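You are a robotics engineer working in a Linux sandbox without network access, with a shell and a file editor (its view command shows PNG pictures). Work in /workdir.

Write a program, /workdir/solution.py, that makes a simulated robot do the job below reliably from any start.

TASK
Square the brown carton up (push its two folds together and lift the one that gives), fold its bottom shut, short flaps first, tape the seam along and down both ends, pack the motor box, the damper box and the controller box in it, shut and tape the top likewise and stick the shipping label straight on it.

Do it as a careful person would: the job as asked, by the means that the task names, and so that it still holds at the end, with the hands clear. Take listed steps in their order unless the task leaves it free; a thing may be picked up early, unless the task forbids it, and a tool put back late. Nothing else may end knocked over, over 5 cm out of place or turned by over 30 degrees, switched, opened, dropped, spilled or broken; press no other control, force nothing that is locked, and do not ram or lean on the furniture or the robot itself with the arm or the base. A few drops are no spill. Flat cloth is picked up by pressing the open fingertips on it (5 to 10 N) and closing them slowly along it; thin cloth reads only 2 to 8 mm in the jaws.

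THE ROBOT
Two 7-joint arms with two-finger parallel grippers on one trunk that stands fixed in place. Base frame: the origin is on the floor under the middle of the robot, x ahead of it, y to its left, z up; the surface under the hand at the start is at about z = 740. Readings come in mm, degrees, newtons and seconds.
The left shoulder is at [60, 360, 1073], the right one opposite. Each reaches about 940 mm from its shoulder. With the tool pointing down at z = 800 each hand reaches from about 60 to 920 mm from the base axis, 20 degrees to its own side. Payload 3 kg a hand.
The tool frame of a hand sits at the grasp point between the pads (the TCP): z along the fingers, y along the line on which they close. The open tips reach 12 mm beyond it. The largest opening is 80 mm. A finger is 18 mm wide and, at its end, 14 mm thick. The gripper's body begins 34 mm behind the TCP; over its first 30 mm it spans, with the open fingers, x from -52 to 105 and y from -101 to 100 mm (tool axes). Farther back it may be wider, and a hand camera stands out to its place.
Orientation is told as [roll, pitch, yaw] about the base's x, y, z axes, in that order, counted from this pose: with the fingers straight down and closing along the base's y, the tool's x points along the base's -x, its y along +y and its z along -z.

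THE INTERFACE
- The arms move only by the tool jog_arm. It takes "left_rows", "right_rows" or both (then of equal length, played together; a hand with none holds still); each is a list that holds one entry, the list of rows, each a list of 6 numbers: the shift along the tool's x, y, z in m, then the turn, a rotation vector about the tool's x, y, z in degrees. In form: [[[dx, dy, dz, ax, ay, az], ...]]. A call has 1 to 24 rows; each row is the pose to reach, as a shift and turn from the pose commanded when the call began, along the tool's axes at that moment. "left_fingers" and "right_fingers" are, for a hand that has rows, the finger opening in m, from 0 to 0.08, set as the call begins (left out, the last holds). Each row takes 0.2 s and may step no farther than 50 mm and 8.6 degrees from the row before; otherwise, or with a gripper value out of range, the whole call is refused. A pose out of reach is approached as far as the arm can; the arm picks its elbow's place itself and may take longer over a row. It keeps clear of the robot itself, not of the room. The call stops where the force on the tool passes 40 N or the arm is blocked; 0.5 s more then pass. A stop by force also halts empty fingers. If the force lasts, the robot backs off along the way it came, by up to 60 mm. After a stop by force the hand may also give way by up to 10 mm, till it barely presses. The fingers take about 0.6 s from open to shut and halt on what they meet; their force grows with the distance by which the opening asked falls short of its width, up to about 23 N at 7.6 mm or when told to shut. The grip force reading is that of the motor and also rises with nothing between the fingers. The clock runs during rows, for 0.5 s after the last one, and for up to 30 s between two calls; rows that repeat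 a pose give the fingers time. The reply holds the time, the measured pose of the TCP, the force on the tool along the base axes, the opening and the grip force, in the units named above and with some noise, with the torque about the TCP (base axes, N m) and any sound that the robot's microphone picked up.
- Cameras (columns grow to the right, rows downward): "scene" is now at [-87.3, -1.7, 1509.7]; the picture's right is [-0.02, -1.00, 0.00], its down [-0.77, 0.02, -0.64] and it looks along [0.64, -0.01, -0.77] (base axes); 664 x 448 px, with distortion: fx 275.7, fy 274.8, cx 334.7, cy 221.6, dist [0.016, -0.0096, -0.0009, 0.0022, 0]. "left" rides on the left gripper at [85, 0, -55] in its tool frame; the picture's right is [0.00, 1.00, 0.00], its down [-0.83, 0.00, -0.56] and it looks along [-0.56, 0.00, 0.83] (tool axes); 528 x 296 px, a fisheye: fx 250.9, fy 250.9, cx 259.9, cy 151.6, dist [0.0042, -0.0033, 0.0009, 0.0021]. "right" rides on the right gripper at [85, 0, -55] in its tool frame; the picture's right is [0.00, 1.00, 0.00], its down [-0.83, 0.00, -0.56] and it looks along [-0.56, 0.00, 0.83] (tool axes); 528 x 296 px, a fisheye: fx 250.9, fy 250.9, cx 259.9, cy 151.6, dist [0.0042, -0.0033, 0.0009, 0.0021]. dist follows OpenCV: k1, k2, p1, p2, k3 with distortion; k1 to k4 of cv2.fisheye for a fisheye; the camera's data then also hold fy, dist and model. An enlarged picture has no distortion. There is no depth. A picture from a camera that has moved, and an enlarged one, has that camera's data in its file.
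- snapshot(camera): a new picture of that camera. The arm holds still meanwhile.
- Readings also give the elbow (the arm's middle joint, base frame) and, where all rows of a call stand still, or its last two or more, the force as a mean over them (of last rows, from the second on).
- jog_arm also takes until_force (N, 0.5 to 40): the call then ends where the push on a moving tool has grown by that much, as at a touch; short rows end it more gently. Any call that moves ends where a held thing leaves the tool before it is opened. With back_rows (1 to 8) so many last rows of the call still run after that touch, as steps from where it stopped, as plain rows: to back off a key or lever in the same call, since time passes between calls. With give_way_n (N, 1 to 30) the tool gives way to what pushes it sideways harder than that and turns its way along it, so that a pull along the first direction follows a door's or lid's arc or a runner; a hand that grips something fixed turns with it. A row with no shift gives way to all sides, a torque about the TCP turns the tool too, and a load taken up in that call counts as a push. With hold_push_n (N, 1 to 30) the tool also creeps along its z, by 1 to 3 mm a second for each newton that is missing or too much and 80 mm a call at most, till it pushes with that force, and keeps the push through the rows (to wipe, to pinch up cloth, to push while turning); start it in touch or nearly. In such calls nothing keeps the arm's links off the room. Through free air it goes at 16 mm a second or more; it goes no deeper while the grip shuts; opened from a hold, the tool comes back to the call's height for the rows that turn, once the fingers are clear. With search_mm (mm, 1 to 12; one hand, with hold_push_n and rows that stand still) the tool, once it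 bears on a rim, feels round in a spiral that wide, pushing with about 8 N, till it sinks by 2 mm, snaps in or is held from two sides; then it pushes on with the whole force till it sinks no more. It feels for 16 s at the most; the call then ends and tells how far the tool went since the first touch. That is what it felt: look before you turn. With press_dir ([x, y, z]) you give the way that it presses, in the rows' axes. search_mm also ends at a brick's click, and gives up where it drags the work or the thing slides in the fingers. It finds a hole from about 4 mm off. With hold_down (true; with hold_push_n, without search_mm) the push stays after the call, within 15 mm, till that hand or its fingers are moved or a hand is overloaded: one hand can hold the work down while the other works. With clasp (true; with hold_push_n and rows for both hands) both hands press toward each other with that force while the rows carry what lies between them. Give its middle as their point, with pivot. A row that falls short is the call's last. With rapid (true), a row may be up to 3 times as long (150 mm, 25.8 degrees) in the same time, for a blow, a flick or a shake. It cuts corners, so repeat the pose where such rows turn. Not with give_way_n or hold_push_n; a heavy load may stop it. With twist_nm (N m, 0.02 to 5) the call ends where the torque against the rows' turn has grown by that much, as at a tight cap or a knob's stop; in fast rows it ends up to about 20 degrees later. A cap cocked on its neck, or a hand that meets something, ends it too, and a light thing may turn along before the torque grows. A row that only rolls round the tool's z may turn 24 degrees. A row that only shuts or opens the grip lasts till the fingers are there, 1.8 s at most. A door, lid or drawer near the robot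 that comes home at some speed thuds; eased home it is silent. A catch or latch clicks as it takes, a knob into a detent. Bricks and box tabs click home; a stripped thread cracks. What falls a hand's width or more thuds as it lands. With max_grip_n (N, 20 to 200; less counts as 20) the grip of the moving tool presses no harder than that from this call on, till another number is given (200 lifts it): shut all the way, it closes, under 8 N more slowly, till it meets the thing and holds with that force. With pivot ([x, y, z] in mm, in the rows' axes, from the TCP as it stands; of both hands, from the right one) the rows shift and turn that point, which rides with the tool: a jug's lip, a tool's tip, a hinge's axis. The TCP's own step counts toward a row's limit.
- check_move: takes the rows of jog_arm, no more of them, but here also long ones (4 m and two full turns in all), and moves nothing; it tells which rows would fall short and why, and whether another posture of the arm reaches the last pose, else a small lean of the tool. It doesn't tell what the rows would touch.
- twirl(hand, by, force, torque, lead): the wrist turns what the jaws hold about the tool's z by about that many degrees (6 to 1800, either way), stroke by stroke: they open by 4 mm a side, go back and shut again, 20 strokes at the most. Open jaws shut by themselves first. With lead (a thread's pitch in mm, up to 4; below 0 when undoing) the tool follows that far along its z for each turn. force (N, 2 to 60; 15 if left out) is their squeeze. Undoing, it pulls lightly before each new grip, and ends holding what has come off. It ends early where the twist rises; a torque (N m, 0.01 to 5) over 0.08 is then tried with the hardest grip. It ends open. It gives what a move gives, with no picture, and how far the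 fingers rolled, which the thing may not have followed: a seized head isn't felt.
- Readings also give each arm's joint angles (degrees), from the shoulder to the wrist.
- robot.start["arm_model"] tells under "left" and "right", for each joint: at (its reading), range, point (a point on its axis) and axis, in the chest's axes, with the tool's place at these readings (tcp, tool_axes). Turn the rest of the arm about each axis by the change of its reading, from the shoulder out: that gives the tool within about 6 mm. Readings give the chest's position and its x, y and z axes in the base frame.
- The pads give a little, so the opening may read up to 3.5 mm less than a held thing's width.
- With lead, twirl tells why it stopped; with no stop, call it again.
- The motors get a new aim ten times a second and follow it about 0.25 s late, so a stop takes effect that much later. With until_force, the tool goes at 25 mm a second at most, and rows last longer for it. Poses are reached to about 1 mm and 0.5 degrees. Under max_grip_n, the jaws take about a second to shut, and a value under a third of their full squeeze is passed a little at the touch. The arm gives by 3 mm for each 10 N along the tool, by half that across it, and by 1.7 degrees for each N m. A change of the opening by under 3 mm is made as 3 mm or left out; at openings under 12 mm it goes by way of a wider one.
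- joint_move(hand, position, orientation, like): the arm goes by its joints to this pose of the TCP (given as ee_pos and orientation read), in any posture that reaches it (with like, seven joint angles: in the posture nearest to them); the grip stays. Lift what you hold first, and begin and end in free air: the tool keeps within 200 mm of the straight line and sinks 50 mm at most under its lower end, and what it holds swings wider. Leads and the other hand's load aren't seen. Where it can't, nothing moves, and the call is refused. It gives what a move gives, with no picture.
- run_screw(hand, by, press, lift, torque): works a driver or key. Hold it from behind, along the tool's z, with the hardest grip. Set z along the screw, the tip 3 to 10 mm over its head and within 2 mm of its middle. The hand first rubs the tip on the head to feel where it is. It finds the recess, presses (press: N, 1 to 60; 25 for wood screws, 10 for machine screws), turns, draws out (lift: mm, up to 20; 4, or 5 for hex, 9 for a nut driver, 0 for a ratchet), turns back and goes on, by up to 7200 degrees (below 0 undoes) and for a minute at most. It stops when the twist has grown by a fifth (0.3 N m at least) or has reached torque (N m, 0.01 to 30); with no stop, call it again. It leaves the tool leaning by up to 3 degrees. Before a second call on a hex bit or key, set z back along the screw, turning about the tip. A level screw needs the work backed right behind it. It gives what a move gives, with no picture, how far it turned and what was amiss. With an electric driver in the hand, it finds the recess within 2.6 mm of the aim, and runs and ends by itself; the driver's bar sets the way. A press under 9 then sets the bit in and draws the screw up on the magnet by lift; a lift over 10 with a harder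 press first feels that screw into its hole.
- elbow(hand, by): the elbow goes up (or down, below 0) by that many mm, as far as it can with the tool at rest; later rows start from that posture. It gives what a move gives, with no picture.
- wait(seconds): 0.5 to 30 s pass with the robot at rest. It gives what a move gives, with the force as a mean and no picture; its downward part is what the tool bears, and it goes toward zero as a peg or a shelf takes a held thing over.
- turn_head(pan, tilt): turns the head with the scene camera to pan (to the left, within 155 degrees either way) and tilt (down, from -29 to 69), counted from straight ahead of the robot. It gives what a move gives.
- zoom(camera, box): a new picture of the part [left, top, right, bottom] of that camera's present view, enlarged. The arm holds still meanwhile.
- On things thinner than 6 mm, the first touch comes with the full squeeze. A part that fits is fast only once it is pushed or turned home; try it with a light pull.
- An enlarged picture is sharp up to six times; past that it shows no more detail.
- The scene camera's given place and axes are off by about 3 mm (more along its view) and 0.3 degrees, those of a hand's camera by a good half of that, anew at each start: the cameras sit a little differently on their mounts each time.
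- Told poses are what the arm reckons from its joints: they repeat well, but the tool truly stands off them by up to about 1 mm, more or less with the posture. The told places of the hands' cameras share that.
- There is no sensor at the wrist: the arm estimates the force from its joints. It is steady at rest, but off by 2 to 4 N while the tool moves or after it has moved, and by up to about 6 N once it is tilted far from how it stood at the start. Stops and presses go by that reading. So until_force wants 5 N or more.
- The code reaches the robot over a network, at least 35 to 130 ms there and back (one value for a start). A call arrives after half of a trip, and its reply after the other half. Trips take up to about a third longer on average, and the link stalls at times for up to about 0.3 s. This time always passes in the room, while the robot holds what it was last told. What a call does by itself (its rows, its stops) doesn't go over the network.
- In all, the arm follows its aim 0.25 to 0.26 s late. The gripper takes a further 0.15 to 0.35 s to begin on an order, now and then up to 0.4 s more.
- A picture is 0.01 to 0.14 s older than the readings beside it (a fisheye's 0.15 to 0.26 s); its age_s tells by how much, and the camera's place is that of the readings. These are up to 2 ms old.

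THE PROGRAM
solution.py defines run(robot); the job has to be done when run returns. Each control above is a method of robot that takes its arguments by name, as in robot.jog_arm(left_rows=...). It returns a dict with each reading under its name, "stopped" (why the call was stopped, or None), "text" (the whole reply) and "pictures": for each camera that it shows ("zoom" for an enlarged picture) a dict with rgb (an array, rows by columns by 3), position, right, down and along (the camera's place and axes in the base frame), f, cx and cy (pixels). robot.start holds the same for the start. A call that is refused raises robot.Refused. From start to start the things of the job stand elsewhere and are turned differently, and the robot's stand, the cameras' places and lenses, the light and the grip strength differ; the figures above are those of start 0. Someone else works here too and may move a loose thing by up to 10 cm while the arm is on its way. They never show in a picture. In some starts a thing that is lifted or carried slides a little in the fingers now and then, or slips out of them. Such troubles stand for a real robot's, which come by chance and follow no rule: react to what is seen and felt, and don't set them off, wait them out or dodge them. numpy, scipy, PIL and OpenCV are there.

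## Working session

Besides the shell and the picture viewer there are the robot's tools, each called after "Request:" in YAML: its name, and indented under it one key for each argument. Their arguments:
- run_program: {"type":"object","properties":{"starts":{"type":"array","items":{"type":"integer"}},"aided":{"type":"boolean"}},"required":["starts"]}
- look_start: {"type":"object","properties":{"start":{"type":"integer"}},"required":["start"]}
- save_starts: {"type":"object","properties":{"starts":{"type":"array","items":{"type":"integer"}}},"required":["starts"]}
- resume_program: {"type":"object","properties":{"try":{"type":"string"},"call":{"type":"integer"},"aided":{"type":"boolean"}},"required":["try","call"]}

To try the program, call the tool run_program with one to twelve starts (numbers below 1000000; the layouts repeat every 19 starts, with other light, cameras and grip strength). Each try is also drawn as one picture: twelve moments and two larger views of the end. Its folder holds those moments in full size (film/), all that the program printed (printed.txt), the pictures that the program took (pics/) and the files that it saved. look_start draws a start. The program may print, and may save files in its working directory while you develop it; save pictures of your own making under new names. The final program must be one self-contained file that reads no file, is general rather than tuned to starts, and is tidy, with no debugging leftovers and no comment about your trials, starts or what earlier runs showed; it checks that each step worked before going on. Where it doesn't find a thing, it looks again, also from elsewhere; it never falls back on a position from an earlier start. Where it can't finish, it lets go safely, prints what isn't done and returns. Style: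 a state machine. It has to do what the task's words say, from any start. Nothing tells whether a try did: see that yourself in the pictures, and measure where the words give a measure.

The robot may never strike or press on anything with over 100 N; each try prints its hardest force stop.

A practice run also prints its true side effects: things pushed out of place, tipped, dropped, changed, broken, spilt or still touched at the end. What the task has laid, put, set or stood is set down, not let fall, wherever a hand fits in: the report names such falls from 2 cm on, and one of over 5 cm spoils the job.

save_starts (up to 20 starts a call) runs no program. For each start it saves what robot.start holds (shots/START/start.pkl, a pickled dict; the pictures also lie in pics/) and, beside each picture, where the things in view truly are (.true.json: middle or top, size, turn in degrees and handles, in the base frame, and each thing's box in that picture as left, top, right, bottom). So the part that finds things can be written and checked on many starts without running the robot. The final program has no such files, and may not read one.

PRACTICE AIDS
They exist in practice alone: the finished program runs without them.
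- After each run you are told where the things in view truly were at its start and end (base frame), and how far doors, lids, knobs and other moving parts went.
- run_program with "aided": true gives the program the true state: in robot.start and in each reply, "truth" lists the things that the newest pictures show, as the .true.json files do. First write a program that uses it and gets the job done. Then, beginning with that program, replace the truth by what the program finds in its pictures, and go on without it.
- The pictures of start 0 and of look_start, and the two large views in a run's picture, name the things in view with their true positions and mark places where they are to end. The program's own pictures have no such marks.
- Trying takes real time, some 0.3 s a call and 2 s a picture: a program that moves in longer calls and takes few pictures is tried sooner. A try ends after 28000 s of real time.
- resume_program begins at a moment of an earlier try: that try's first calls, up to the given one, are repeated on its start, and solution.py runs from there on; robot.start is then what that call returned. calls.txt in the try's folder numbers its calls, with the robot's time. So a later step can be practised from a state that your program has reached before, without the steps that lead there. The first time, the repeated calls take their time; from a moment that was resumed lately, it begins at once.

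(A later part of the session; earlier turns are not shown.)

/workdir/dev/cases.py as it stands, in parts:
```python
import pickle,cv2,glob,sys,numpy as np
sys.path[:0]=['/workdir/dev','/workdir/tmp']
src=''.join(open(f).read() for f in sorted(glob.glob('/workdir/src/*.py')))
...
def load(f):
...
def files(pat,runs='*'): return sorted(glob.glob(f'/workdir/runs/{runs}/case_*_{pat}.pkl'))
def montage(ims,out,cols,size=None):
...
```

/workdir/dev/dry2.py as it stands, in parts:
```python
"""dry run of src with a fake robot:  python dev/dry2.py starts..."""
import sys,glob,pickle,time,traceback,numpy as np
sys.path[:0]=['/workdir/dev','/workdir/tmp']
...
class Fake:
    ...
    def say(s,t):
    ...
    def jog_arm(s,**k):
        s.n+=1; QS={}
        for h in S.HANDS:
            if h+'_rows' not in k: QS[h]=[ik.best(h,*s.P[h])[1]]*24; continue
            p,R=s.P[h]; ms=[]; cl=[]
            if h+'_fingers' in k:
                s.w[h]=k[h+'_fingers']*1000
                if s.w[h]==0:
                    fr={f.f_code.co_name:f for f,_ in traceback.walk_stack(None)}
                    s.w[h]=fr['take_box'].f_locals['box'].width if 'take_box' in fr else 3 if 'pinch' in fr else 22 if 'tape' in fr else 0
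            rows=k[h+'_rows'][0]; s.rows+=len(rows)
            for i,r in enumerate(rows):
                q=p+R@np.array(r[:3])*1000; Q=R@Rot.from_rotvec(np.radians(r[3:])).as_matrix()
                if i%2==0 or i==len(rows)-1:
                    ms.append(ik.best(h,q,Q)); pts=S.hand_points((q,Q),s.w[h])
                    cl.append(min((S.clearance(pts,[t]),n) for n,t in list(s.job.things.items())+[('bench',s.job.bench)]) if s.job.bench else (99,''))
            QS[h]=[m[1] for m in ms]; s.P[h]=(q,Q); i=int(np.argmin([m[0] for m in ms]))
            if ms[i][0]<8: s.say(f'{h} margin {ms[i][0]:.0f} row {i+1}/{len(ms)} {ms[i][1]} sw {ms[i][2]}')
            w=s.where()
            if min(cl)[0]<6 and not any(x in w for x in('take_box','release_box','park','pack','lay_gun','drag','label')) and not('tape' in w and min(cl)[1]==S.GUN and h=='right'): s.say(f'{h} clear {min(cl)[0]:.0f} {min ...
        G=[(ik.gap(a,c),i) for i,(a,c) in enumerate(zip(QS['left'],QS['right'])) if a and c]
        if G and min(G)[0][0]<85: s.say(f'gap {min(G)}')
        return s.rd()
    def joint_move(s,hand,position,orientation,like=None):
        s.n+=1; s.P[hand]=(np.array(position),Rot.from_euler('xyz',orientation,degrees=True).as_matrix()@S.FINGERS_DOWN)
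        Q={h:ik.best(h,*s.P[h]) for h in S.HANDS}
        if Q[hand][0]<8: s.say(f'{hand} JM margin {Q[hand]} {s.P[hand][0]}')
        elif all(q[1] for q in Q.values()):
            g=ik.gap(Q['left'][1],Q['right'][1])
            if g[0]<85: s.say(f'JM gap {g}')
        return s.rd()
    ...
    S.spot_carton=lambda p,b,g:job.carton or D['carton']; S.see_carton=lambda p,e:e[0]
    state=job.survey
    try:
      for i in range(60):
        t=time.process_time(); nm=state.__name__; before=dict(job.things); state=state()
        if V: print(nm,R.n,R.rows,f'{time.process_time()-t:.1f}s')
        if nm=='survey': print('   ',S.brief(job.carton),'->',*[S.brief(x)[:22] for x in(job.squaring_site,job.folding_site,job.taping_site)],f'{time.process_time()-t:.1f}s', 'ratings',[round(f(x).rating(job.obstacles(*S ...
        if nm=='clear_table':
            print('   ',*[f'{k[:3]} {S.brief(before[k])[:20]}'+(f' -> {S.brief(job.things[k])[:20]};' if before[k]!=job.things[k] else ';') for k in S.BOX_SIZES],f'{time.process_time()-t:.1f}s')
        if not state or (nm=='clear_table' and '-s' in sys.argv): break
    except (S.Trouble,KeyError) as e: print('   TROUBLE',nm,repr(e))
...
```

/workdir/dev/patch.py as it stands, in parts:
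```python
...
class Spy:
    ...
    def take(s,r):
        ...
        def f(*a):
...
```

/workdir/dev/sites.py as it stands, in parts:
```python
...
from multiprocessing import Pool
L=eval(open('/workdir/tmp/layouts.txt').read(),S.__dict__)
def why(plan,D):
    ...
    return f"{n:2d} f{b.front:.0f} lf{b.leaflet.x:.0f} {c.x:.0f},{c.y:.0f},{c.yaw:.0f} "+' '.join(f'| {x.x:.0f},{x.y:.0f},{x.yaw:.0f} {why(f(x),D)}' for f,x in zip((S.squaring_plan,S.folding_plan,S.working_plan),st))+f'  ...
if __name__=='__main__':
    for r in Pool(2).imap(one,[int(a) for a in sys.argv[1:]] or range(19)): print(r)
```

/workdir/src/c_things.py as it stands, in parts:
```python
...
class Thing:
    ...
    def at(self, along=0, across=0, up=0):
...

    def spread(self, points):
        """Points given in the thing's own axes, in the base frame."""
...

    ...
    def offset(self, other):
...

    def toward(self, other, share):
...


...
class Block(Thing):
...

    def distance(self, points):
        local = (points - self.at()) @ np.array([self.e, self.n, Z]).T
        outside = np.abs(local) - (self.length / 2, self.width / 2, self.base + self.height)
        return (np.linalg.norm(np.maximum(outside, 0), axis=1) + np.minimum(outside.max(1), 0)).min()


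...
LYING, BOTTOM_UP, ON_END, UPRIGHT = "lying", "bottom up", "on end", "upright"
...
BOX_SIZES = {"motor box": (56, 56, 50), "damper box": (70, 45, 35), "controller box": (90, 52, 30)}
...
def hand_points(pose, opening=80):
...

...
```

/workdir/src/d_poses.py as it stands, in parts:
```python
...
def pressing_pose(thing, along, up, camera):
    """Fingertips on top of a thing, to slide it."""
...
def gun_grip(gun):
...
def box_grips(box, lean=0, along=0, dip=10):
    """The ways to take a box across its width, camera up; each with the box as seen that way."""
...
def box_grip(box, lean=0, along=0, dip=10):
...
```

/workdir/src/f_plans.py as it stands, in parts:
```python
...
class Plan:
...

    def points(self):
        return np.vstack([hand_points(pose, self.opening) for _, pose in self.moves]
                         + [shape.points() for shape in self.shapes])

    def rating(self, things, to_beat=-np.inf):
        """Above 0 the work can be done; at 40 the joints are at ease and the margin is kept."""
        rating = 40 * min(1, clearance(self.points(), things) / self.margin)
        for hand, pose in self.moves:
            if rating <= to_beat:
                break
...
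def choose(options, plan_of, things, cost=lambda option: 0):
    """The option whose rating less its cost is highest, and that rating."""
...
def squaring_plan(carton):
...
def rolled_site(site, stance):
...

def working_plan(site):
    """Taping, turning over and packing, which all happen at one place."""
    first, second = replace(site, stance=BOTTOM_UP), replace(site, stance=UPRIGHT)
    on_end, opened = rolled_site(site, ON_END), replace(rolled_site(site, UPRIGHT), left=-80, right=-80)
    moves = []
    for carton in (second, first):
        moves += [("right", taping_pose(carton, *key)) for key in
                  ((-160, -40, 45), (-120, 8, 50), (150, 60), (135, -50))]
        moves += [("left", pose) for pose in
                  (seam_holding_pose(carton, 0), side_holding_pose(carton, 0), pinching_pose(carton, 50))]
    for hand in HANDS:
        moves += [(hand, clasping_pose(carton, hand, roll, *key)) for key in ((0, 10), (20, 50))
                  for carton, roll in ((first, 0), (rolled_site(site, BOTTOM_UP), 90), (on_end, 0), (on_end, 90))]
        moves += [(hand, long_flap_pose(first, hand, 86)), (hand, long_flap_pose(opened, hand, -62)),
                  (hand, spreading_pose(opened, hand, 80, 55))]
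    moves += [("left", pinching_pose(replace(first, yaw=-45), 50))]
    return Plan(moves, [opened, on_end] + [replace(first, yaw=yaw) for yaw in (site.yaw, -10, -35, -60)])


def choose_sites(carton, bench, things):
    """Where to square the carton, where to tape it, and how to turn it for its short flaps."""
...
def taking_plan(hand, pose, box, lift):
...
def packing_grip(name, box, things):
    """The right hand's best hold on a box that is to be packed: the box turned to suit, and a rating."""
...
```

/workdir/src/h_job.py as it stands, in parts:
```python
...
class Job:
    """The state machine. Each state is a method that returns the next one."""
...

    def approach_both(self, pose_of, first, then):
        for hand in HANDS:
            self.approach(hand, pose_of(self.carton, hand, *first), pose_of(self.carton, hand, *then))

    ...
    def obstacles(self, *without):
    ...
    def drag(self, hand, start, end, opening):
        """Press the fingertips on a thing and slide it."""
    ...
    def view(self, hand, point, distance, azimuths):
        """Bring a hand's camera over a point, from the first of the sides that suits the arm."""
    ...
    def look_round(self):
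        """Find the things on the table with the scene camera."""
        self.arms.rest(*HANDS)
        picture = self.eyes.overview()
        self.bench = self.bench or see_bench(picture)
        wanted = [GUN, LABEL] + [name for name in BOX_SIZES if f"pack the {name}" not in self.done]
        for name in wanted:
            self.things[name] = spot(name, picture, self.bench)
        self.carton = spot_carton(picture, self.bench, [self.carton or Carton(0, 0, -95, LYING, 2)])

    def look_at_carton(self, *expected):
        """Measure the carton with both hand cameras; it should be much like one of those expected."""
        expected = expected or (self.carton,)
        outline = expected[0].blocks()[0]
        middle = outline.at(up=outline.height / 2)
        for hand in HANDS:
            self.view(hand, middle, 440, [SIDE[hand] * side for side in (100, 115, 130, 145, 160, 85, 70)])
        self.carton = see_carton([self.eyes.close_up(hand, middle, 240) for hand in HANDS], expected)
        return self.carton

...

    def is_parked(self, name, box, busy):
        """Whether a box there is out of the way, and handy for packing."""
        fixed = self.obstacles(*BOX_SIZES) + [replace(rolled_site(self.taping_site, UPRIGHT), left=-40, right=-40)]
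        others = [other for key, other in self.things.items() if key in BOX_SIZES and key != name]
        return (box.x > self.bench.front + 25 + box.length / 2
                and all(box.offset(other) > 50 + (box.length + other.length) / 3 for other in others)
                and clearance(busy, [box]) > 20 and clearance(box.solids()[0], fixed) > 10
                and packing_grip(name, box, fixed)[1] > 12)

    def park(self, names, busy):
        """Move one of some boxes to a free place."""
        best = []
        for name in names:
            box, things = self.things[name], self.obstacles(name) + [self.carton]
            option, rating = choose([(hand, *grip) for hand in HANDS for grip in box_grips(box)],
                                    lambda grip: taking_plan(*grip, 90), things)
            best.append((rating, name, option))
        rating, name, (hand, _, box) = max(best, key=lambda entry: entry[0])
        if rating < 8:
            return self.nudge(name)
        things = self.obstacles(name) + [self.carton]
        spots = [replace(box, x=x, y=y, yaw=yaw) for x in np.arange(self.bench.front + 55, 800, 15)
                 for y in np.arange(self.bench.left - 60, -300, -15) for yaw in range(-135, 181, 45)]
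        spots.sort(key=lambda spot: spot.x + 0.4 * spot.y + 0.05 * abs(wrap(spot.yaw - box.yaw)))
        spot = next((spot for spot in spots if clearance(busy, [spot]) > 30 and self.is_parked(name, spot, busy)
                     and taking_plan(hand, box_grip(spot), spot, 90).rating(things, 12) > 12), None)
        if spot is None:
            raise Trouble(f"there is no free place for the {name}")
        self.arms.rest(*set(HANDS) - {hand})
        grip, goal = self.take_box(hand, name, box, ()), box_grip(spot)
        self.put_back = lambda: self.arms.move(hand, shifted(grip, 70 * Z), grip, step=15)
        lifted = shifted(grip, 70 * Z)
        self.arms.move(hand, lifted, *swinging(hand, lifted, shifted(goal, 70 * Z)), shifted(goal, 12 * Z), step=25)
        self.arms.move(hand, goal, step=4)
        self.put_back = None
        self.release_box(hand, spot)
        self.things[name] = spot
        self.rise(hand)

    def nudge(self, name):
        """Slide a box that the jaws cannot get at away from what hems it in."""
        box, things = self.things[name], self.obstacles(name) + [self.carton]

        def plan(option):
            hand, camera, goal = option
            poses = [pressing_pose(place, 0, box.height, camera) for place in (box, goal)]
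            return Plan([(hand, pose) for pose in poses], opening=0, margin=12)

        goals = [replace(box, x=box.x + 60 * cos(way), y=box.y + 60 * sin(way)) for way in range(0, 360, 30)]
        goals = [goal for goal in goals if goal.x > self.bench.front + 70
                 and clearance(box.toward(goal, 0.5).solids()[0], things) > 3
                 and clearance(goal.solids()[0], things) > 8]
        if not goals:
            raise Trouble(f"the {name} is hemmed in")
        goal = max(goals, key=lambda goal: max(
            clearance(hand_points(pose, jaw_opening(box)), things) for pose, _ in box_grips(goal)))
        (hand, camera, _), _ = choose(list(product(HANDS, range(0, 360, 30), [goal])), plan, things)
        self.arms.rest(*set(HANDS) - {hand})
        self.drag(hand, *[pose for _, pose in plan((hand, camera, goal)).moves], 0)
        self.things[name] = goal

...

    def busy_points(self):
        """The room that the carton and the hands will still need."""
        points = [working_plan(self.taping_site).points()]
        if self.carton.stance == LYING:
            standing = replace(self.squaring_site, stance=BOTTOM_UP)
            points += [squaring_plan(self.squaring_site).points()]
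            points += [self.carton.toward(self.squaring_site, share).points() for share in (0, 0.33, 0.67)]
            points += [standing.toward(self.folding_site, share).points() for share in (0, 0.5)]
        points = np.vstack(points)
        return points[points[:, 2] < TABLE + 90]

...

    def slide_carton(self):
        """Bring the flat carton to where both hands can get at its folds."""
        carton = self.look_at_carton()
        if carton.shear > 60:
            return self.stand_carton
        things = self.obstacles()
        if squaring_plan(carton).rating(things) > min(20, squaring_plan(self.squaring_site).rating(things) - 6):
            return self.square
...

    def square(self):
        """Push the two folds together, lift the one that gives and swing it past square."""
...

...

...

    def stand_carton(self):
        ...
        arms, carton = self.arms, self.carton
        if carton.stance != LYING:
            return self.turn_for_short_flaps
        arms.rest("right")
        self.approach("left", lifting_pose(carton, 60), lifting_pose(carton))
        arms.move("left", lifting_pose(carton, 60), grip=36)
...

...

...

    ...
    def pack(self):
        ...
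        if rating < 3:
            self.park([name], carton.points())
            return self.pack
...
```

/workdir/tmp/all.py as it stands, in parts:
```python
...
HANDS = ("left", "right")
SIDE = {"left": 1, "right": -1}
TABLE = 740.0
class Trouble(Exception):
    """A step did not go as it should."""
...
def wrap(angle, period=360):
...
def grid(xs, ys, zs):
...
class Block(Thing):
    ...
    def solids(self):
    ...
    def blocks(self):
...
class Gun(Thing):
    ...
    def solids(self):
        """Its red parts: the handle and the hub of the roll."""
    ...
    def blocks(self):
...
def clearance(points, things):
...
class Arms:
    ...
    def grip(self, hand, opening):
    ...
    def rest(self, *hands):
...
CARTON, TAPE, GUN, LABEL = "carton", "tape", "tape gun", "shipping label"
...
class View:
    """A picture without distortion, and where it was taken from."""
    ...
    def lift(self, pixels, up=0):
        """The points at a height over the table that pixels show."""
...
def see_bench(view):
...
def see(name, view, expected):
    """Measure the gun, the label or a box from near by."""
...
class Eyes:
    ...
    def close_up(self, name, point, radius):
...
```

```bash
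cd /workdir; sed -i 's/for side in (100, 115, 130, 145, 160, 85, 70)/for side in (100, 115, 130, 85, 70)/' src/h_job.py
sed -i "s/if G and min(G)\[0\]\[0\]<85: s.say/if G and min(G)[0][0]<85 and min(G)[0][1] not in('H1H2','BT'): s.say/; s/if g\[0\]<85: s.say/if g[0]<85 and g[1]!='BT': s.say/; s/^import sys,glob/import warnings; warnings.simplefilter('ignore')\nimport sys,glob/" dev/dry2.py
export OMP_NUM_THREADS=1; (timeout 550 python dev/dry2.py 0 1 2 3 4 5 6 7 8 9 > tmp/d0.txt 2>&1 &  timeout 550 python dev/dry2.py 10 11 12 13 14 15 16 17 18 > tmp/d1.txt 2>&1; wait); cat tmp/d0.txt tmp/d1.txt | grep -v "right clear -1 tape gun\|ratings" | sed 's/B(//g; s/== start \([0-9]*\).*/== \1/' | cut -c1-170
```

```text
== 0
   TROUBLE clear_table Trouble('there is no free place for the motor box')
    calls 2 rows 0
== 1
   TROUBLE clear_table Trouble('there is no free place for the motor box')
    calls 2 rows 0
== 2
    mot 395.1 -21.4 1.2 56 -> 747.7 -7.0 135 56 ; dam 544.8 -28.8 30.0 7 -> 687.7 -82.0 180 70; con 412.8 143.6 50.0 9 -> 447.7 143.0 135 90; 5.2s
    look_at_carton:1080 view:1062 JM gap (-86, 'FW', 'FW')
    approach:1010 JM gap (60, 'WA', 'SU')
     gap ((64, 'WA', 'SU'), 0)
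     gap ((66, 'WA', 'EF'), 2)
    approach_both:1014 approach:1010 left JM margin (-10.402222476189216, [-27, 70, 86, 140, -10, -43, 26], 70) [ 456.4 -118.  1110.3]
     left margin -16 row 2/4 [-21, 74, 68, 136, -29, -49, 36] sw 69
    calls 306 rows 2275
== 3
   TROUBLE clear_table Trouble('there is no free place for the controller box')
    calls 2 rows 0
== 4
   TROUBLE clear_table Trouble('there is no free place for the controller box')
    calls 12 rows 44
== 5
   TROUBLE clear_table Trouble('there is no free place for the damper box')
    calls 13 rows 76
== 6
   TROUBLE clear_table Trouble('there is no free place for the controller box')
    calls 18 rows 72
== 7
    take_box:1100 look_down_at:1087 approach:1010 JM gap (61, 'H1H2', 'AB')
    mot 551.1 135.6 15.0 5 -> 585.1 279.5 90 56 ; dam 423.6 311.6 95.0 7 -> 405.1 294.5 0 70 4; con 435.0 158.2 15.0 9 -> 495.1 234.5 0 90 5; 4.0s
    look_at_carton:1080 view:1062 JM gap (42, 'AB', 'AB')
     gap ((77, 'EF', 'EF'), 5)
     gap ((83, 'EF', 'EF'), 0)
     gap ((84, 'AB', 'H1H2'), 0)
     right margin 8 row 3/13 [-11, -15, 3, 166, 60, 106, -24] sw -1
     gap ((72, 'FW', 'BT'), 10)
     gap ((73, 'FW', 'BT'), 0)
    calls 313 rows 2375
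== 8
   TROUBLE clear_table Trouble('there is no free place for the controller box')
    calls 12 rows 44
== 9
   TROUBLE clear_table Trouble('there is no free place for the motor box')
    calls 2 rows 0
== 10
   TROUBLE clear_table Trouble('there is no free place for the damper box')
    calls 22 rows 88
== 11
   TROUBLE clear_table Trouble('there is no free place for the controller box')
    calls 2 rows 0
== 12
    park:1145 left margin 7 row 2/2 [31, 76, 0, 38, 0, 66, -14] sw 0
    park:1147 release_box:1109 left margin 7 row 1/2 [31, 76, 0, 38, 0, 66, -14] sw 0
    mot 385.5 -161.3 10.0  -> 745.3 -50.9 135 56; dam 420.2 91.5 160.0 7; con 539.4 103.4 105.0  -> 520.3 144.1 -45 90; 2.6s
    look_at_carton:1080 view:1062 JM gap (-101, 'FW', 'FW')
     gap ((83, 'WA', 'EF'), 3)
     gap ((70, 'WA', 'EF'), 3)
     left clear -7 shipping label
    rise:1022 gap ((81, 'WA', 'H1H2'), 1)
    calls 305 rows 2268
== 13
   TROUBLE clear_table Trouble('there is no free place for the controller box')
    calls 28 rows 116
== 14
   TROUBLE clear_table Trouble('there is no free place for the motor box')
    calls 2 rows 0
== 15
    mot 507.2 -22.2 80.0 5 -> 658.1 151.8 90 56 ; dam 507.5 154.1 145.0 ; con 613.2 61.7 92.5 90 -> 628.1 31.8 180 90 ; 1.8s
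    look_at_carton:1080 view:1062 JM gap (48, 'AB', 'AB')
     right margin 6 row 13/13 [-13, 58, 5, 36, 45, 128, 42] sw 4
     gap ((70, 'WA', 'EF'), 3)
     gap ((62, 'WA', 'EF'), 2)
     gap ((69, 'WA', 'EF'), 4)
     gap ((74, 'WA', 'EF'), 0)
     left clear -7 shipping label
    rise:1022 gap ((84, 'WA', 'H1H2'), 1)
    calls 303 rows 2319
== 16
    mot 478.7 96.5 52.5 56 -> 760.6 -296.3 90 56; dam 528.2 215.7 0.0 70 -> 490.6 198.7 -45 70; con 580.8 78.7 -45.0 9 -> 610.6 138.7 135 90; 2.6s
    look_at_carton:1080 view:1062 JM gap (-76, 'FW', 'FW')
    approach_both:1014 approach:1010 left JM margin (-15.394669910123973, [-39, 70, 89, 151, -8, -48, 25], 69) [ 448.9  -45.1 1110.3]
     left margin -26 row 3/4 [-23, 77, 57, 140, -39, -59, 37] sw 68
    calls 315 rows 2296
== 17
    mot 640.8 -124.1 45 56 -> 480.5 89.7 180 56 ; dam 385.0 71.5 105.0 7; con 462.9 -67.5 75.0 9 -> 765.5 14.7 0 90 52; 4.5s
    look_at_carton:1080 view:1062 JM gap (50, 'AB', 'AB')
     gap ((75, 'WA', 'EF'), 1)
    approach_both:1014 approach:1010 left JM margin (-5.157838482895848, [-23, 71, 84, 135, -14, -38, 30], 70) [ 450.1 -151.8 1110.3]
     left margin -7 row 1/4 [-22, 72, 79, 135, -21, -40, 32] sw 70
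     left clear -7 shipping label
     JM gap (84, 'WA', 'H1H2')
     gap ((77, 'WA', 'H1H2'), 1)
    rise:1022 gap ((77, 'AB', 'H1H2'), 2)
    calls 298 rows 2270
== 18
   TROUBLE clear_table Trouble('there is no free place for the damper box')
    calls 12 rows 48
```

```bash
cd /workdir; cat > dev/parkmap.py <<'EOF'
import sys; sys.path.insert(0,'/workdir/dev')
from cases import *
from multiprocessing import Pool
L=eval(open('/workdir/tmp/layouts.txt').read(),S.__dict__)
def one(n):
    D=L[n]; job=S.Job.__new__(S.Job); job.bench=b=D['bench']; job.carton=D['carton']; job.things=dict(D['things'])
    job.squaring_site,job.folding_site,job.taping_site=S.choose_sites(job.carton,b,job.obstacles(*S.BOX_SIZES))
    busy=job.busy_points(); im=np.full((480,660,3),255,np.uint8); px=lambda p:(int((420-p[1])*.55),int((1080-p[0])*.55))
    fixed=job.obstacles(*S.BOX_SIZES)+[S.replace(S.rolled_site(job.taping_site,S.UPRIGHT),left=-40,right=-40)]
    for x in np.arange(b.front+45,900,25):
        for y in np.arange(b.left+30,-640,-25):
            bs=[S.Block(x,y,yaw,90,52,30) for yaw in(0,45,90,135)]
            bs=[q for q in bs if S.clearance(busy,[q])>15 and S.clearance(q.solids()[0],fixed)>10]
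            if not bs: continue
            ok=max(S.packing_grip('controller box',q,fixed)[1] for q in bs)>12
            cv2.circle(im,px((x,y)),5,(0,200,0) if ok else (255,180,0),-1)
    for p in busy: cv2.circle(im,px(p),1,(255,0,0) if p[2]<740+55 else (255,200,200),-1)
    for t in job.obstacles()+[job.carton,job.squaring_site,job.taping_site]:
        for k in t.blocks(): cv2.polylines(im,[cv2.convexHull(np.array([px(p) for p in k.solids()[0]]))],True,(0,0,255) if t is job.carton else (0,0,0))
    cv2.line(im,px((b.front,b.left)),px((b.front,b.left-910)),(0,0,0)); cv2.putText(im,str(n),(5,20),0,.7,(255,0,255),2)
    return im
if __name__=='__main__': montage(Pool(2).map(one,[int(a) for a in sys.argv[1:]]),'/workdir/tmp/m.png',3)
EOF
OMP_NUM_THREADS=1 python dev/parkmap.py 0 1 3 6 9 18
```

```text
(no output)
```

View /workdir/tmp/m.png

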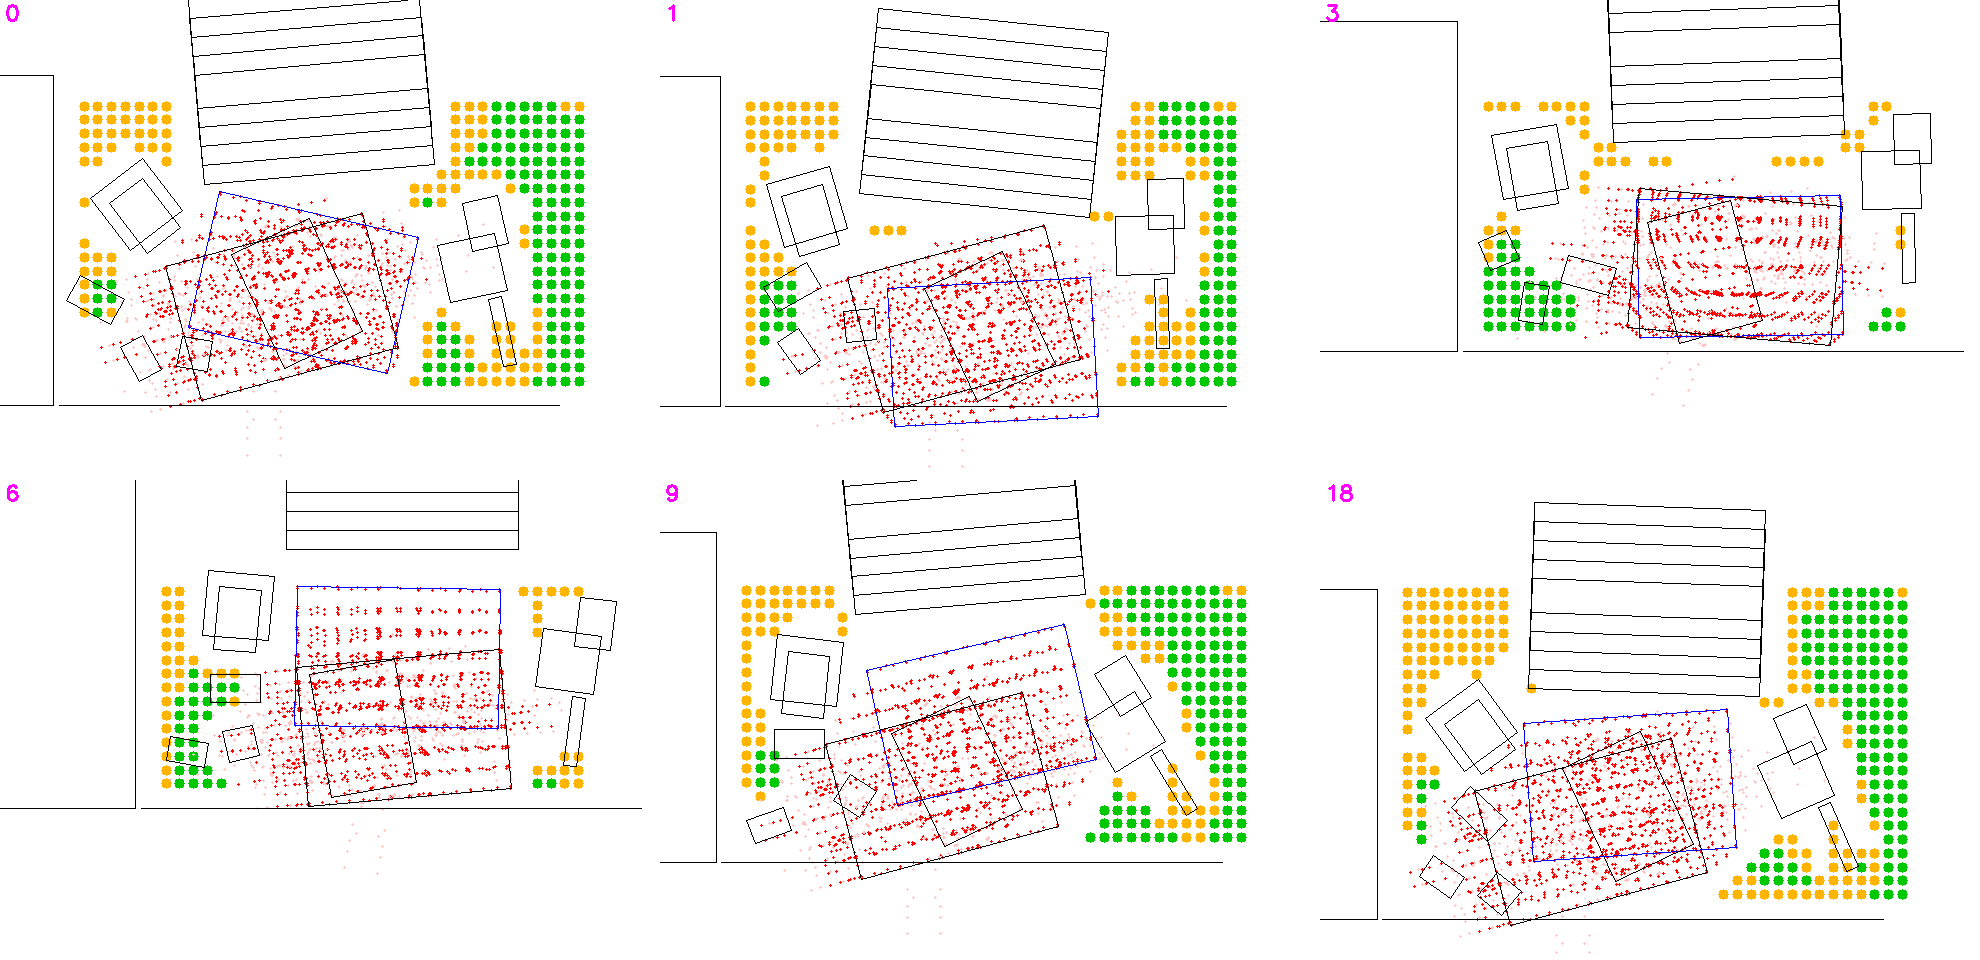

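```bash
cd /workdir; python - <<'EOF'
s=open('src/c_things.py').read()
s=s.replace('''    def distance(self, points):
        local = (points - self.at()) @ np.array([self.e, self.n, Z]).T
        outside = np.abs(local) - (self.length / 2, self.width / 2, self.base + self.height)
''','''    def points(self):
        shares = np.linspace(-0.5, 0.5, 5)
        return self.spread(grid(shares * self.length, shares * self.width, (self.base,)))

    def distance(self, points):
        """How near some points come. Heights are known well, so a gap in height counts double."""
        local = (points - self.at()) @ np.array([self.e, self.n, Z]).T
        outside = (np.abs(local) - (self.length / 2, self.width / 2, self.base + self.height)) * (1, 1, 2)
''')
open('src/c_things.py','w').write(s)
s=open('src/h_job.py').read()
a=s.index('    def is_parked('); b=s.index('        self.arms.rest(*set(HANDS) - {hand})\n        grip, goal = self.take_box')
s=s[:a]+'''    def park(self, names, room):
        """Move one of some boxes out of the room that is needed now, to where it is handy later."""
        best = []
        for name in names:
            box, things = self.things[name], self.obstacles(name) + [self.carton]
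            for hand in HANDS:
                (_, turned), rating = choose(box_grips(box), lambda grip: taking_plan(hand, grip[0], box, 90), things)
                best.append((min(rating, 25), hand == "right", name, hand, turned))
        best.sort(key=lambda entry: entry[:2], reverse=True)
        if best[0][0] < 8:
            return self.nudge(best[0][2])
        ways = [(name, hand, box) for rating, _, name, hand, box in best if rating >= 8 and name == best[0][2]]
        later = np.vstack([room, self.working_room()])
        for (needed, handy), (name, hand, box) in product(((later, True), (later, False), (room, False)), ways):
            spot = self.free_spot(name, hand, box, needed, handy)
            if spot:
                return self.carry(name, hand, box, spot)
        raise Trouble(f"there is no free place for the {name}")

    def free_spot(self, name, hand, box, room, handy):
        bench, things = self.bench, self.obstacles(name) + [self.carton]
        at_packing = self.obstacles(name) + [packing_carton(self.taping_site)]
        others = [self.things[other] for other in BOX_SIZES if other in self.things and other != name]
        spots = [replace(box, x=x, y=y, yaw=yaw) for x in bench.front + np.arange(40, 420, 15)
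                 for y in bench.left - np.arange(30, 880, 15) for yaw in range(-135, 181, 45)]
        spots.sort(key=lambda spot: spot.offset(box) + 0.2 * abs(wrap(spot.yaw - box.yaw)))
        for spot in spots:
            outline = spot.points()
            if (outline[:, 0].min() > bench.front + 10 and outline[:, 1].min() > bench.left - 895
                    and spot.distance(room) > 22 and clearance(outline, others) > 30
                    and clearance(outline, things) > 14
                    and taking_plan(hand, box_grip(spot), spot, 90).rating(things, 25) > 25
                    and (not handy or packing_grip(name, spot, at_packing)[1] > 18)):
                return spot
        return None

    def carry(self, name, hand, box, spot):
'''+s[b:]
s=s.replace("clearance(box.toward(goal, 0.5).solids()[0], things) > 3","clearance(box.toward(goal, 0.5).points(), things) > 3").replace("clearance(goal.solids()[0], things) > 8","clearance(goal.points(), things) > 8")
a=s.index('    def busy_points('); b=s.index('    def slide_carton(')
s=s[:a]+'''    def working_room(self):
        """The room near the table that taping, turning over and packing will take."""
        points = np.vstack([working_plan(self.taping_site).points(), hand_points(gun_grip(self.things[GUN]), 50)])
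        return points[points[:, 2] < TABLE + 70]

    def squaring_room(self):
        """The room near the table that sliding the flat carton, squaring it and standing it up will take."""
        standing = replace(self.squaring_site, stance=BOTTOM_UP, shear=90)
        points = np.vstack([squaring_plan(self.squaring_site).points()]
                           + [self.carton.toward(self.squaring_site, share).points() for share in (0, 0.33, 0.67)]
                           + [standing.toward(self.folding_site, share).points() for share in (0, 0.5, 1)])
        return points[points[:, 2] < TABLE + 70]

    def clear(self, room):
        """Move the boxes out of some room."""
        for _ in range(8):
            names = [name for name in BOX_SIZES if name in self.things and self.things[name].distance(room) < 12]
            if not names:
                return
            self.park(names, room)
        raise Trouble("the boxes are still in the way")

    def clear_table(self):
        self.clear(self.squaring_room())
        return self.slide_carton

'''+s[b:]
s=s.replace('''        if carton.stance != LYING:
            return self.turn_for_short_flaps
''','''        if carton.stance != LYING:
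            self.clear(self.working_room())
            return self.turn_for_short_flaps
''')
s=s.replace("self.park([name], carton.points())","self.park([name], self.working_room())")
s=s.replace("self.things[name] = spot(name, picture, self.bench)","""rough = spot(name, picture, self.bench)
            self.things[name] = see(name, self.eyes.close_up("scene", rough.at(up=30), 90), rough) if name in BOX_SIZES else rough""")
open('src/h_job.py','w').write(s)
s=open('src/f_plans.py').read()
s=s.replace('''def working_plan(site):''','''def packing_carton(site):
    return replace(rolled_site(site, UPRIGHT), left=-40, right=-40)


def working_plan(site):''')
open('src/f_plans.py','w').write(s)
s=open('dev/dry2.py').read()
a=s.index("        if nm=='clear_table':"); b=s.index("        if not state or")
s=s[:a]+'''        if time.process_time()-t>15: print('    slow',nm,round(time.process_time()-t))
'''+s[b:]
s=s.replace("    state=job.survey\n","""    state=job.survey
    def carry(name,hand,box,spot,f=job.carry): print(f'    {nm} carry {name[:3]} {hand[0]} {box.x:.0f},{box.y:.0f},{box.yaw:.0f} -> {spot.x:.0f},{spot.y:.0f},{spot.yaw:.0f}'); f(name,hand,box,spot)
    def nudge(name,f=job.nudge): print('    nudge',name); f(name)
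    job.carry=carry; job.nudge=nudge
""")
s=s.replace("s.say(f'JM gap {g}')","s.say(f'JM gap {g} '+(str([(s.P[h][0].round(),Q[h][1]) for h in S.HANDS]) if g[0]<55 else ''))")
open('dev/dry2.py','w').write(s)
EOF
cat > dev/dryall.sh <<'EOF'
export OMP_NUM_THREADS=1; cd /workdir; python dev/dry2.py >/dev/null
(timeout 560 python dev/dry2.py 0 1 2 3 4 5 6 7 8 9 > tmp/d0.txt 2>&1 & sleep 2; timeout 560 python dev/dry2.py 10 11 12 13 14 15 16 17 18 > tmp/d1.txt 2>&1; wait); cat tmp/d0.txt tmp/d1.txt | grep -v "right clear -[12] tape gun\|ratings\|calls" | sed 's/B(//g; s/== start \([0-9]*\).*/== \1/; s/array//g' | cut -c1-200 > tmp/d.txt
EOF
bash dev/dryall.sh; grep "==\|carry\|nudge\|TROU\|slow\|Error" tmp/d.txt | tr '\n' ';' | sed 's/==/\n==/g; s/   */ /g; s/clear_table carry//g'; echo; grep "view" tmp/d.txt | head -5
```

```text
== 0;  mot r 436,66,-10 -> 727,-348,180;  dam r 429,164,29 -> 757,-528,0;
== 1;  mot r 488,56,5 -> 381,240,0;  dam r 441,167,35 -> 501,-555,90;
== 2;  mot r 395,-21,-89 -> 658,-52,-90;  dam r 545,-29,-150 -> 658,-442,-90;  con r 413,144,50 -> 433,143,135;
== 3;  con r 579,-68,-105 -> 541,-591,180;
== 4;  mot r 558,91,-10 -> 428,166,0;  con l 571,240,25 -> 593,241,45;
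== 5;  mot r 487,-45,40 -> 683,119,45;  dam r 477,50,-48 -> 443,104,0;
== 6;  mot r 601,-18,-78 -> 688,103,-90; TROUBLE slide_carton Trouble('the left arm cannot reach there');
== 7;  mot r 551,136,15 -> 540,235,-45;  con r 435,158,15 -> 495,-485,90;
== 8;
== 9;  mot r 505,66,148 -> 800,-472,180;  dam r 451,221,-70 -> 515,218,-90; nudge controller box; nudge controller box; pack carry con l 548,256,90 -> 545,248,45;
== 10;  mot r 476,1,-15 -> 452,3,0;
== 11; nudge controller box; nudge damper box;
== 12;  mot l 385,-161,10 -> 370,-21,0; nudge controller box;
== 13; nudge controller box;  con l 614,-52,70 -> 616,34,180; stand_carton carry mot r 490,-39,-80 -> 796,-116,-90;
== 14;  mot r 570,-35,-132 -> 525,115,-90;  dam r 613,76,-85 -> 630,100,-45; nudge controller box;  con r 771,-105,122 -> 780,-110,-90;
== 15;  mot r 507,-22,170 -> 508,-523,180; nudge controller box;
== 16;  mot r 479,96,52 -> 431,214,-90;  con r 581,79,135 -> 611,124,135;
== 17;  mot r 641,-124,135 -> 510,90,135;  con r 463,-68,-105 -> 405,-30,180;
== 18;  mot r 328,94,-40 -> 456,246,-45;  dam r 358,198,55 -> 621,-549,90;  con l 473,131,48 -> 321,-339,90; park:1138 carry:74 carry:1163 gap ((84, 'WA', 'H1H2'), 11); carry:74 carry:1168 rise:1031 gap ((39, 'WA', 'FW'), 3); slow clear_table 21; pack carry con l 321,-339,90 -> 441,96,135; carry:1160 take_box:1110 look_down_at:1098 gap ((43, 'AB', 'H1H2'), 0); carry:74 carry:1160 take_box:1112 gap ((62, 'WA', 'H1H2'), 0);
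    look_at_carton:1090 view:1071 JM gap (38, 'AB', 'AB') [(([ 496.,   53., 1073.]), [38, -5, -4, 126, 7, 54, -50]), (([ 515.,  -70., 1012.]), [32, 2, 1, 125, 0, 53, -72])]
    look_at_carton:1090 view:1071 JM gap (38, 'AB', 'AB') [(([ 475.,   13., 1073.]), [33, -4, 6, 125, 7, 53, -46]), (([ 494., -110., 1012.]), [24, -4, 6, 132, 1, 51, -76])]
    look_at_carton:1090 view:1071 JM gap (-81, 'FW', 'FW') [(([ 398., -123., 1073.]), [42, 4, 13, 116, 3, 53, -28]), (([ 433.,  143., 1012.]), [107, 31, -63, 104, 31, 64, 79])]
    look_at_carton:1090 view:1071 JM gap (29, 'AB', 'FW') [(([ 565., -201., 1073.]), [48, 35, 0, 70, 3, 67, -18]), (([ 626., -312., 1012.]), [8, 7, -4, 119, 1, 54, -90])]
    look_at_carton:1090 view:1071 JM gap (44, 'AB', 'AB') [(([ 529.,   11., 1073.]), [39, 3, -4, 116, 7, 55, -48]), (([ 553., -112., 1012.]), [23, 4, 4, 122, 0, 53, -68])]
```

```bash
cd /workdir; python - <<'EOF'
s=open('src/h_job.py').read()
s=s.replace('''        for hand in HANDS:
            self.view(hand, middle, 440, [SIDE[hand] * side for side in (100, 115, 130, 85, 70)])''','''        for hand in self.innermost_first(middle):
            self.view(hand, middle, 440, [SIDE[hand] * side for side in (100, 115, 130, 145, 85)])''')
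s=s.replace('''    def approach_both(self, pose_of, first, then):
        for hand in HANDS:
''','''    def innermost_first(self, point):
        """The order in which the hands can take up places on either side of a point."""
        return sorted(HANDS, key=lambda hand: SIDE[hand] * (self.arms.aim[hand][0] - point)[1])

    def approach_both(self, pose_of, first, then):
        for hand in self.innermost_first(self.carton.at()):
''')
s=s.replace("np.arange(40, 420, 15)","np.arange(40, 330, 15)").replace("np.arange(30, 880, 15) for yaw in range(-135, 181, 45)]","np.arange(30, 880, 15) for yaw in range(-135, 181, 45)\n                 if hand == \"right\" or y > -150]")
a=s.index('    def slide_carton('); b=s.index('    def square(')
s=s[:a]+'''    def can_square(self):
        things = self.obstacles()
        return squaring_plan(self.carton).rating(things) > min(20, squaring_plan(self.squaring_site).rating(things) - 8)

    def slide_carton(self):
        """Bring the flat carton to where both hands can get at its folds."""
        self.look_round()
        if self.carton.shear < 30 and not self.can_square():
            self.clear(self.squaring_room())
            self.arms.rest("left")
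            self.drag("right", *[pressing_pose(place, 52, 12.3, 0) for place in (self.carton, self.squaring_site)], 80)
            self.carton = self.squaring_site
        if self.look_at_carton().shear > 60:
            return self.stand_carton
        return self.square if self.can_square() else self.slide_carton

'''+s[b:]
a=s.index('    def clear_table('); b=s.index('    def can_square(')
s=s[:a]+'''    def clear_table(self):
        self.clear(self.squaring_room())
        return self.slide_carton

'''+s[b:]
open('src/h_job.py','w').write(s)
import sys; sys.path.insert(0,'dev')
from cases import *
c=load(files('see_bench','062_start19')[0]); v=S.View(c['pics'][0]); b=S.see_bench(v)
print(b.front,b.left,[v.lift(np.array(p),48) for p in((440,110),(491,135))], v.lift(np.array([[125,150],[198,150]]),0))
EOF
bash dev/dryall.sh; grep -v " carry [mdc]\|nudge [mdc]" tmp/d.txt | tr '\n' ';' | sed 's/==/\n==/g; s/   */ /g; s/approach_both:[0-9]* //g; s/approach:[0-9]* /A /g'
```

```text
341.96602772100385 312.1193908488887 [array([ 945.8, -451.4,  788. ]), array([ 855.3, -543.7,  788. ])] [[835.2 280.7 740. ]
 [840.6 112.3 740. ]]

== 0; TROUBLE clear_table Trouble('there is no free place for the damper box');
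== 1; A left JM margin (-24.926588468999455, [-32, 61, 87, 154, -7, -58, 32], 61) [ 399.3 -65.1 1110.3]; left margin -34 row 3/4 [-16, 77, 58, 143, -33, -67, 32] sw 70; take_box:1114 look_down_at:1102 gap ((55, 'SU', 'WA'), 1); take_box:1116 gap ((70, 'SU', 'WA'), 0); gap ((82, 'AB', 'BT'), 4); gap ((84, 'FW', 'BT'), 1); left clear -10 shipping label;
== 2; slow survey 15; slow clear_table 16; A JM gap (60, 'WA', 'SU') ; gap ((64, 'WA', 'SU'), 0); gap ((66, 'WA', 'EF'), 2); A left JM margin (-10.402222476189216, [-27, 70, 86, 140, -10, -43, 26], 70) [ 456.4 -118. 1110.3]; left margin -16 row 2/4 [-21, 74, 68, 136, -29, -49, 36] sw 69;
== 3; left margin -99 row 11/13 None sw None; right margin -99 row 11/13 None sw None; gap ((80, 'WA', 'EF'), 4); gap ((62, 'WA', 'EF'), 3); gap ((78, 'WA', 'EF'), 3); left clear -10 shipping label; rise:1035 gap ((62, 'WA', 'H1H2'), 1);
== 4; take_box:1114 look_down_at:1101 A right JM margin (6.335317961390343, [63, 57, 1, 36, -15, 114, -29], 1) [ 415.1 227.2 1019.7]; take_box:1114 look_down_at:1102 right margin -99 row 2/2 None sw None; gap ((83, 'AB', 'BT'), 5); left clear -10 shipping label;
== 5; A JM gap (80, 'WA', 'SU') ; gap ((80, 'WA', 'SU'), 0);
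== 6; left margin -99 row 11/13 None sw None; right margin -99 row 11/13 None sw None; left clear -10 shipping label;
== 7; gap ((77, 'EF', 'EF'), 5); gap ((83, 'EF', 'EF'), 0); left clear 5 shipping label; take_box:1114 look_down_at:1101 A JM gap (22, 'H1H2', 'WA') [(([ 430., 500., 1120.]), [-19, -29, -2, 140, -1, 69, -65]), (([ 468., 272., 1020.]), [64, 53, 1, 46, -29, 91, -68])]; take_box:1114 look_down_at:1102 right margin -99 row 2/2 None sw None; gap ((81, 'FW', 'BT'), 2);
== 8; left margin -99 row 11/13 None sw None; right margin -99 row 9/13 None sw None; gap ((84, 'AB', 'BT'), 5); left clear -10 shipping label;
== 9; left margin -13 row 1/4 [-45, 70, 81, 154, -21, -46, 31] sw 70; take_box:1114 look_down_at:1102 right margin -99 row 2/2 None sw None;
== 10; A JM gap (46, 'WA', 'SU') [(([ 437., -280., 1101.]), [68, 31, 7, 94, -102, 79, 36]), (([ 430., -500., 1120.]), [-19, -29, -2, 140, -1, 69, -65])]; gap ((45, 'WA', 'SU'), 0); left margin -99 row 12/13 None sw None;
== 11; left clear 4 controller box; left margin -99 row 11/13 None sw None; right margin -99 row 13/13 None sw None; gap ((83, 'WA', 'EF'), 2); gap ((68, 'WA', 'EF'), 2); gap ((75, 'WA', 'EF'), 4); take_box:1114 look_down_at:1101 A right JM margin (6.071935135245874, [46, 57, 1, 36, -2, 106, -4], 1) [ 556.6 156.7 1019. ]; gap ((79, 'WA', 'EF'), 0); rise:1035 gap ((60, 'WA', 'H1H2'), 1);
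== 12; gap ((83, 'WA', 'EF'), 3); gap ((70, 'WA', 'EF'), 3); left clear -10 shipping label; rise:1035 gap ((81, 'WA', 'H1H2'), 1);
== 13; left margin -99 row 11/13 None sw None; right margin 6 row 13/13 [-18, 57, 5, 36, 45, 127, 43] sw 5; gap ((80, 'WA', 'EF'), 4); gap ((62, 'WA', 'EF'), 3); gap ((78, 'WA', 'EF'), 3); left clear -10 shipping label; rise:1035 gap ((62, 'WA', 'H1H2'), 1);
== 14; left margin -99 row 13/13 None sw None; right margin -99 row 10/13 None sw None; take_box:1114 look_down_at:1102 right margin -99 row 2/2 None sw None; take_box:1116 right margin 5 row 1/2 [26, 71, 0, 34, -18, 85, -60] sw 0; left clear -10 shipping label;
== 15; right margin 6 row 13/13 [-13, 58, 5, 36, 45, 128, 42] sw 4; gap ((70, 'WA', 'EF'), 3); gap ((62, 'WA', 'EF'), 2); gap ((69, 'WA', 'EF'), 4); gap ((74, 'WA', 'EF'), 0); left clear -10 shipping label; rise:1035 gap ((84, 'WA', 'H1H2'), 1);
== 16; take_box:1114 look_down_at:1101 A JM gap (28, 'H1H2', 'WA') [(([ 430., 500., 1120.]), [-19, -29, -2, 140, -1, 69, -65]), (([ 394., 231., 1020.]), [66, 53, -3, 43, -11, 111, -28])]; take_box:1114 look_down_at:1102 right margin -99 row 1/3 None sw None; take_box:1116 right margin -99 row 1/2 None sw None;
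== 17; gap ((75, 'WA', 'EF'), 1); left clear -10 shipping label; gap ((81, 'WA', 'H1H2'), 0); rise:1035 gap ((70, 'WA', 'H1H2'), 1);
== 18; slow survey 15; TROUBLE clear_table Trouble('there is no free place for the damper box');
```

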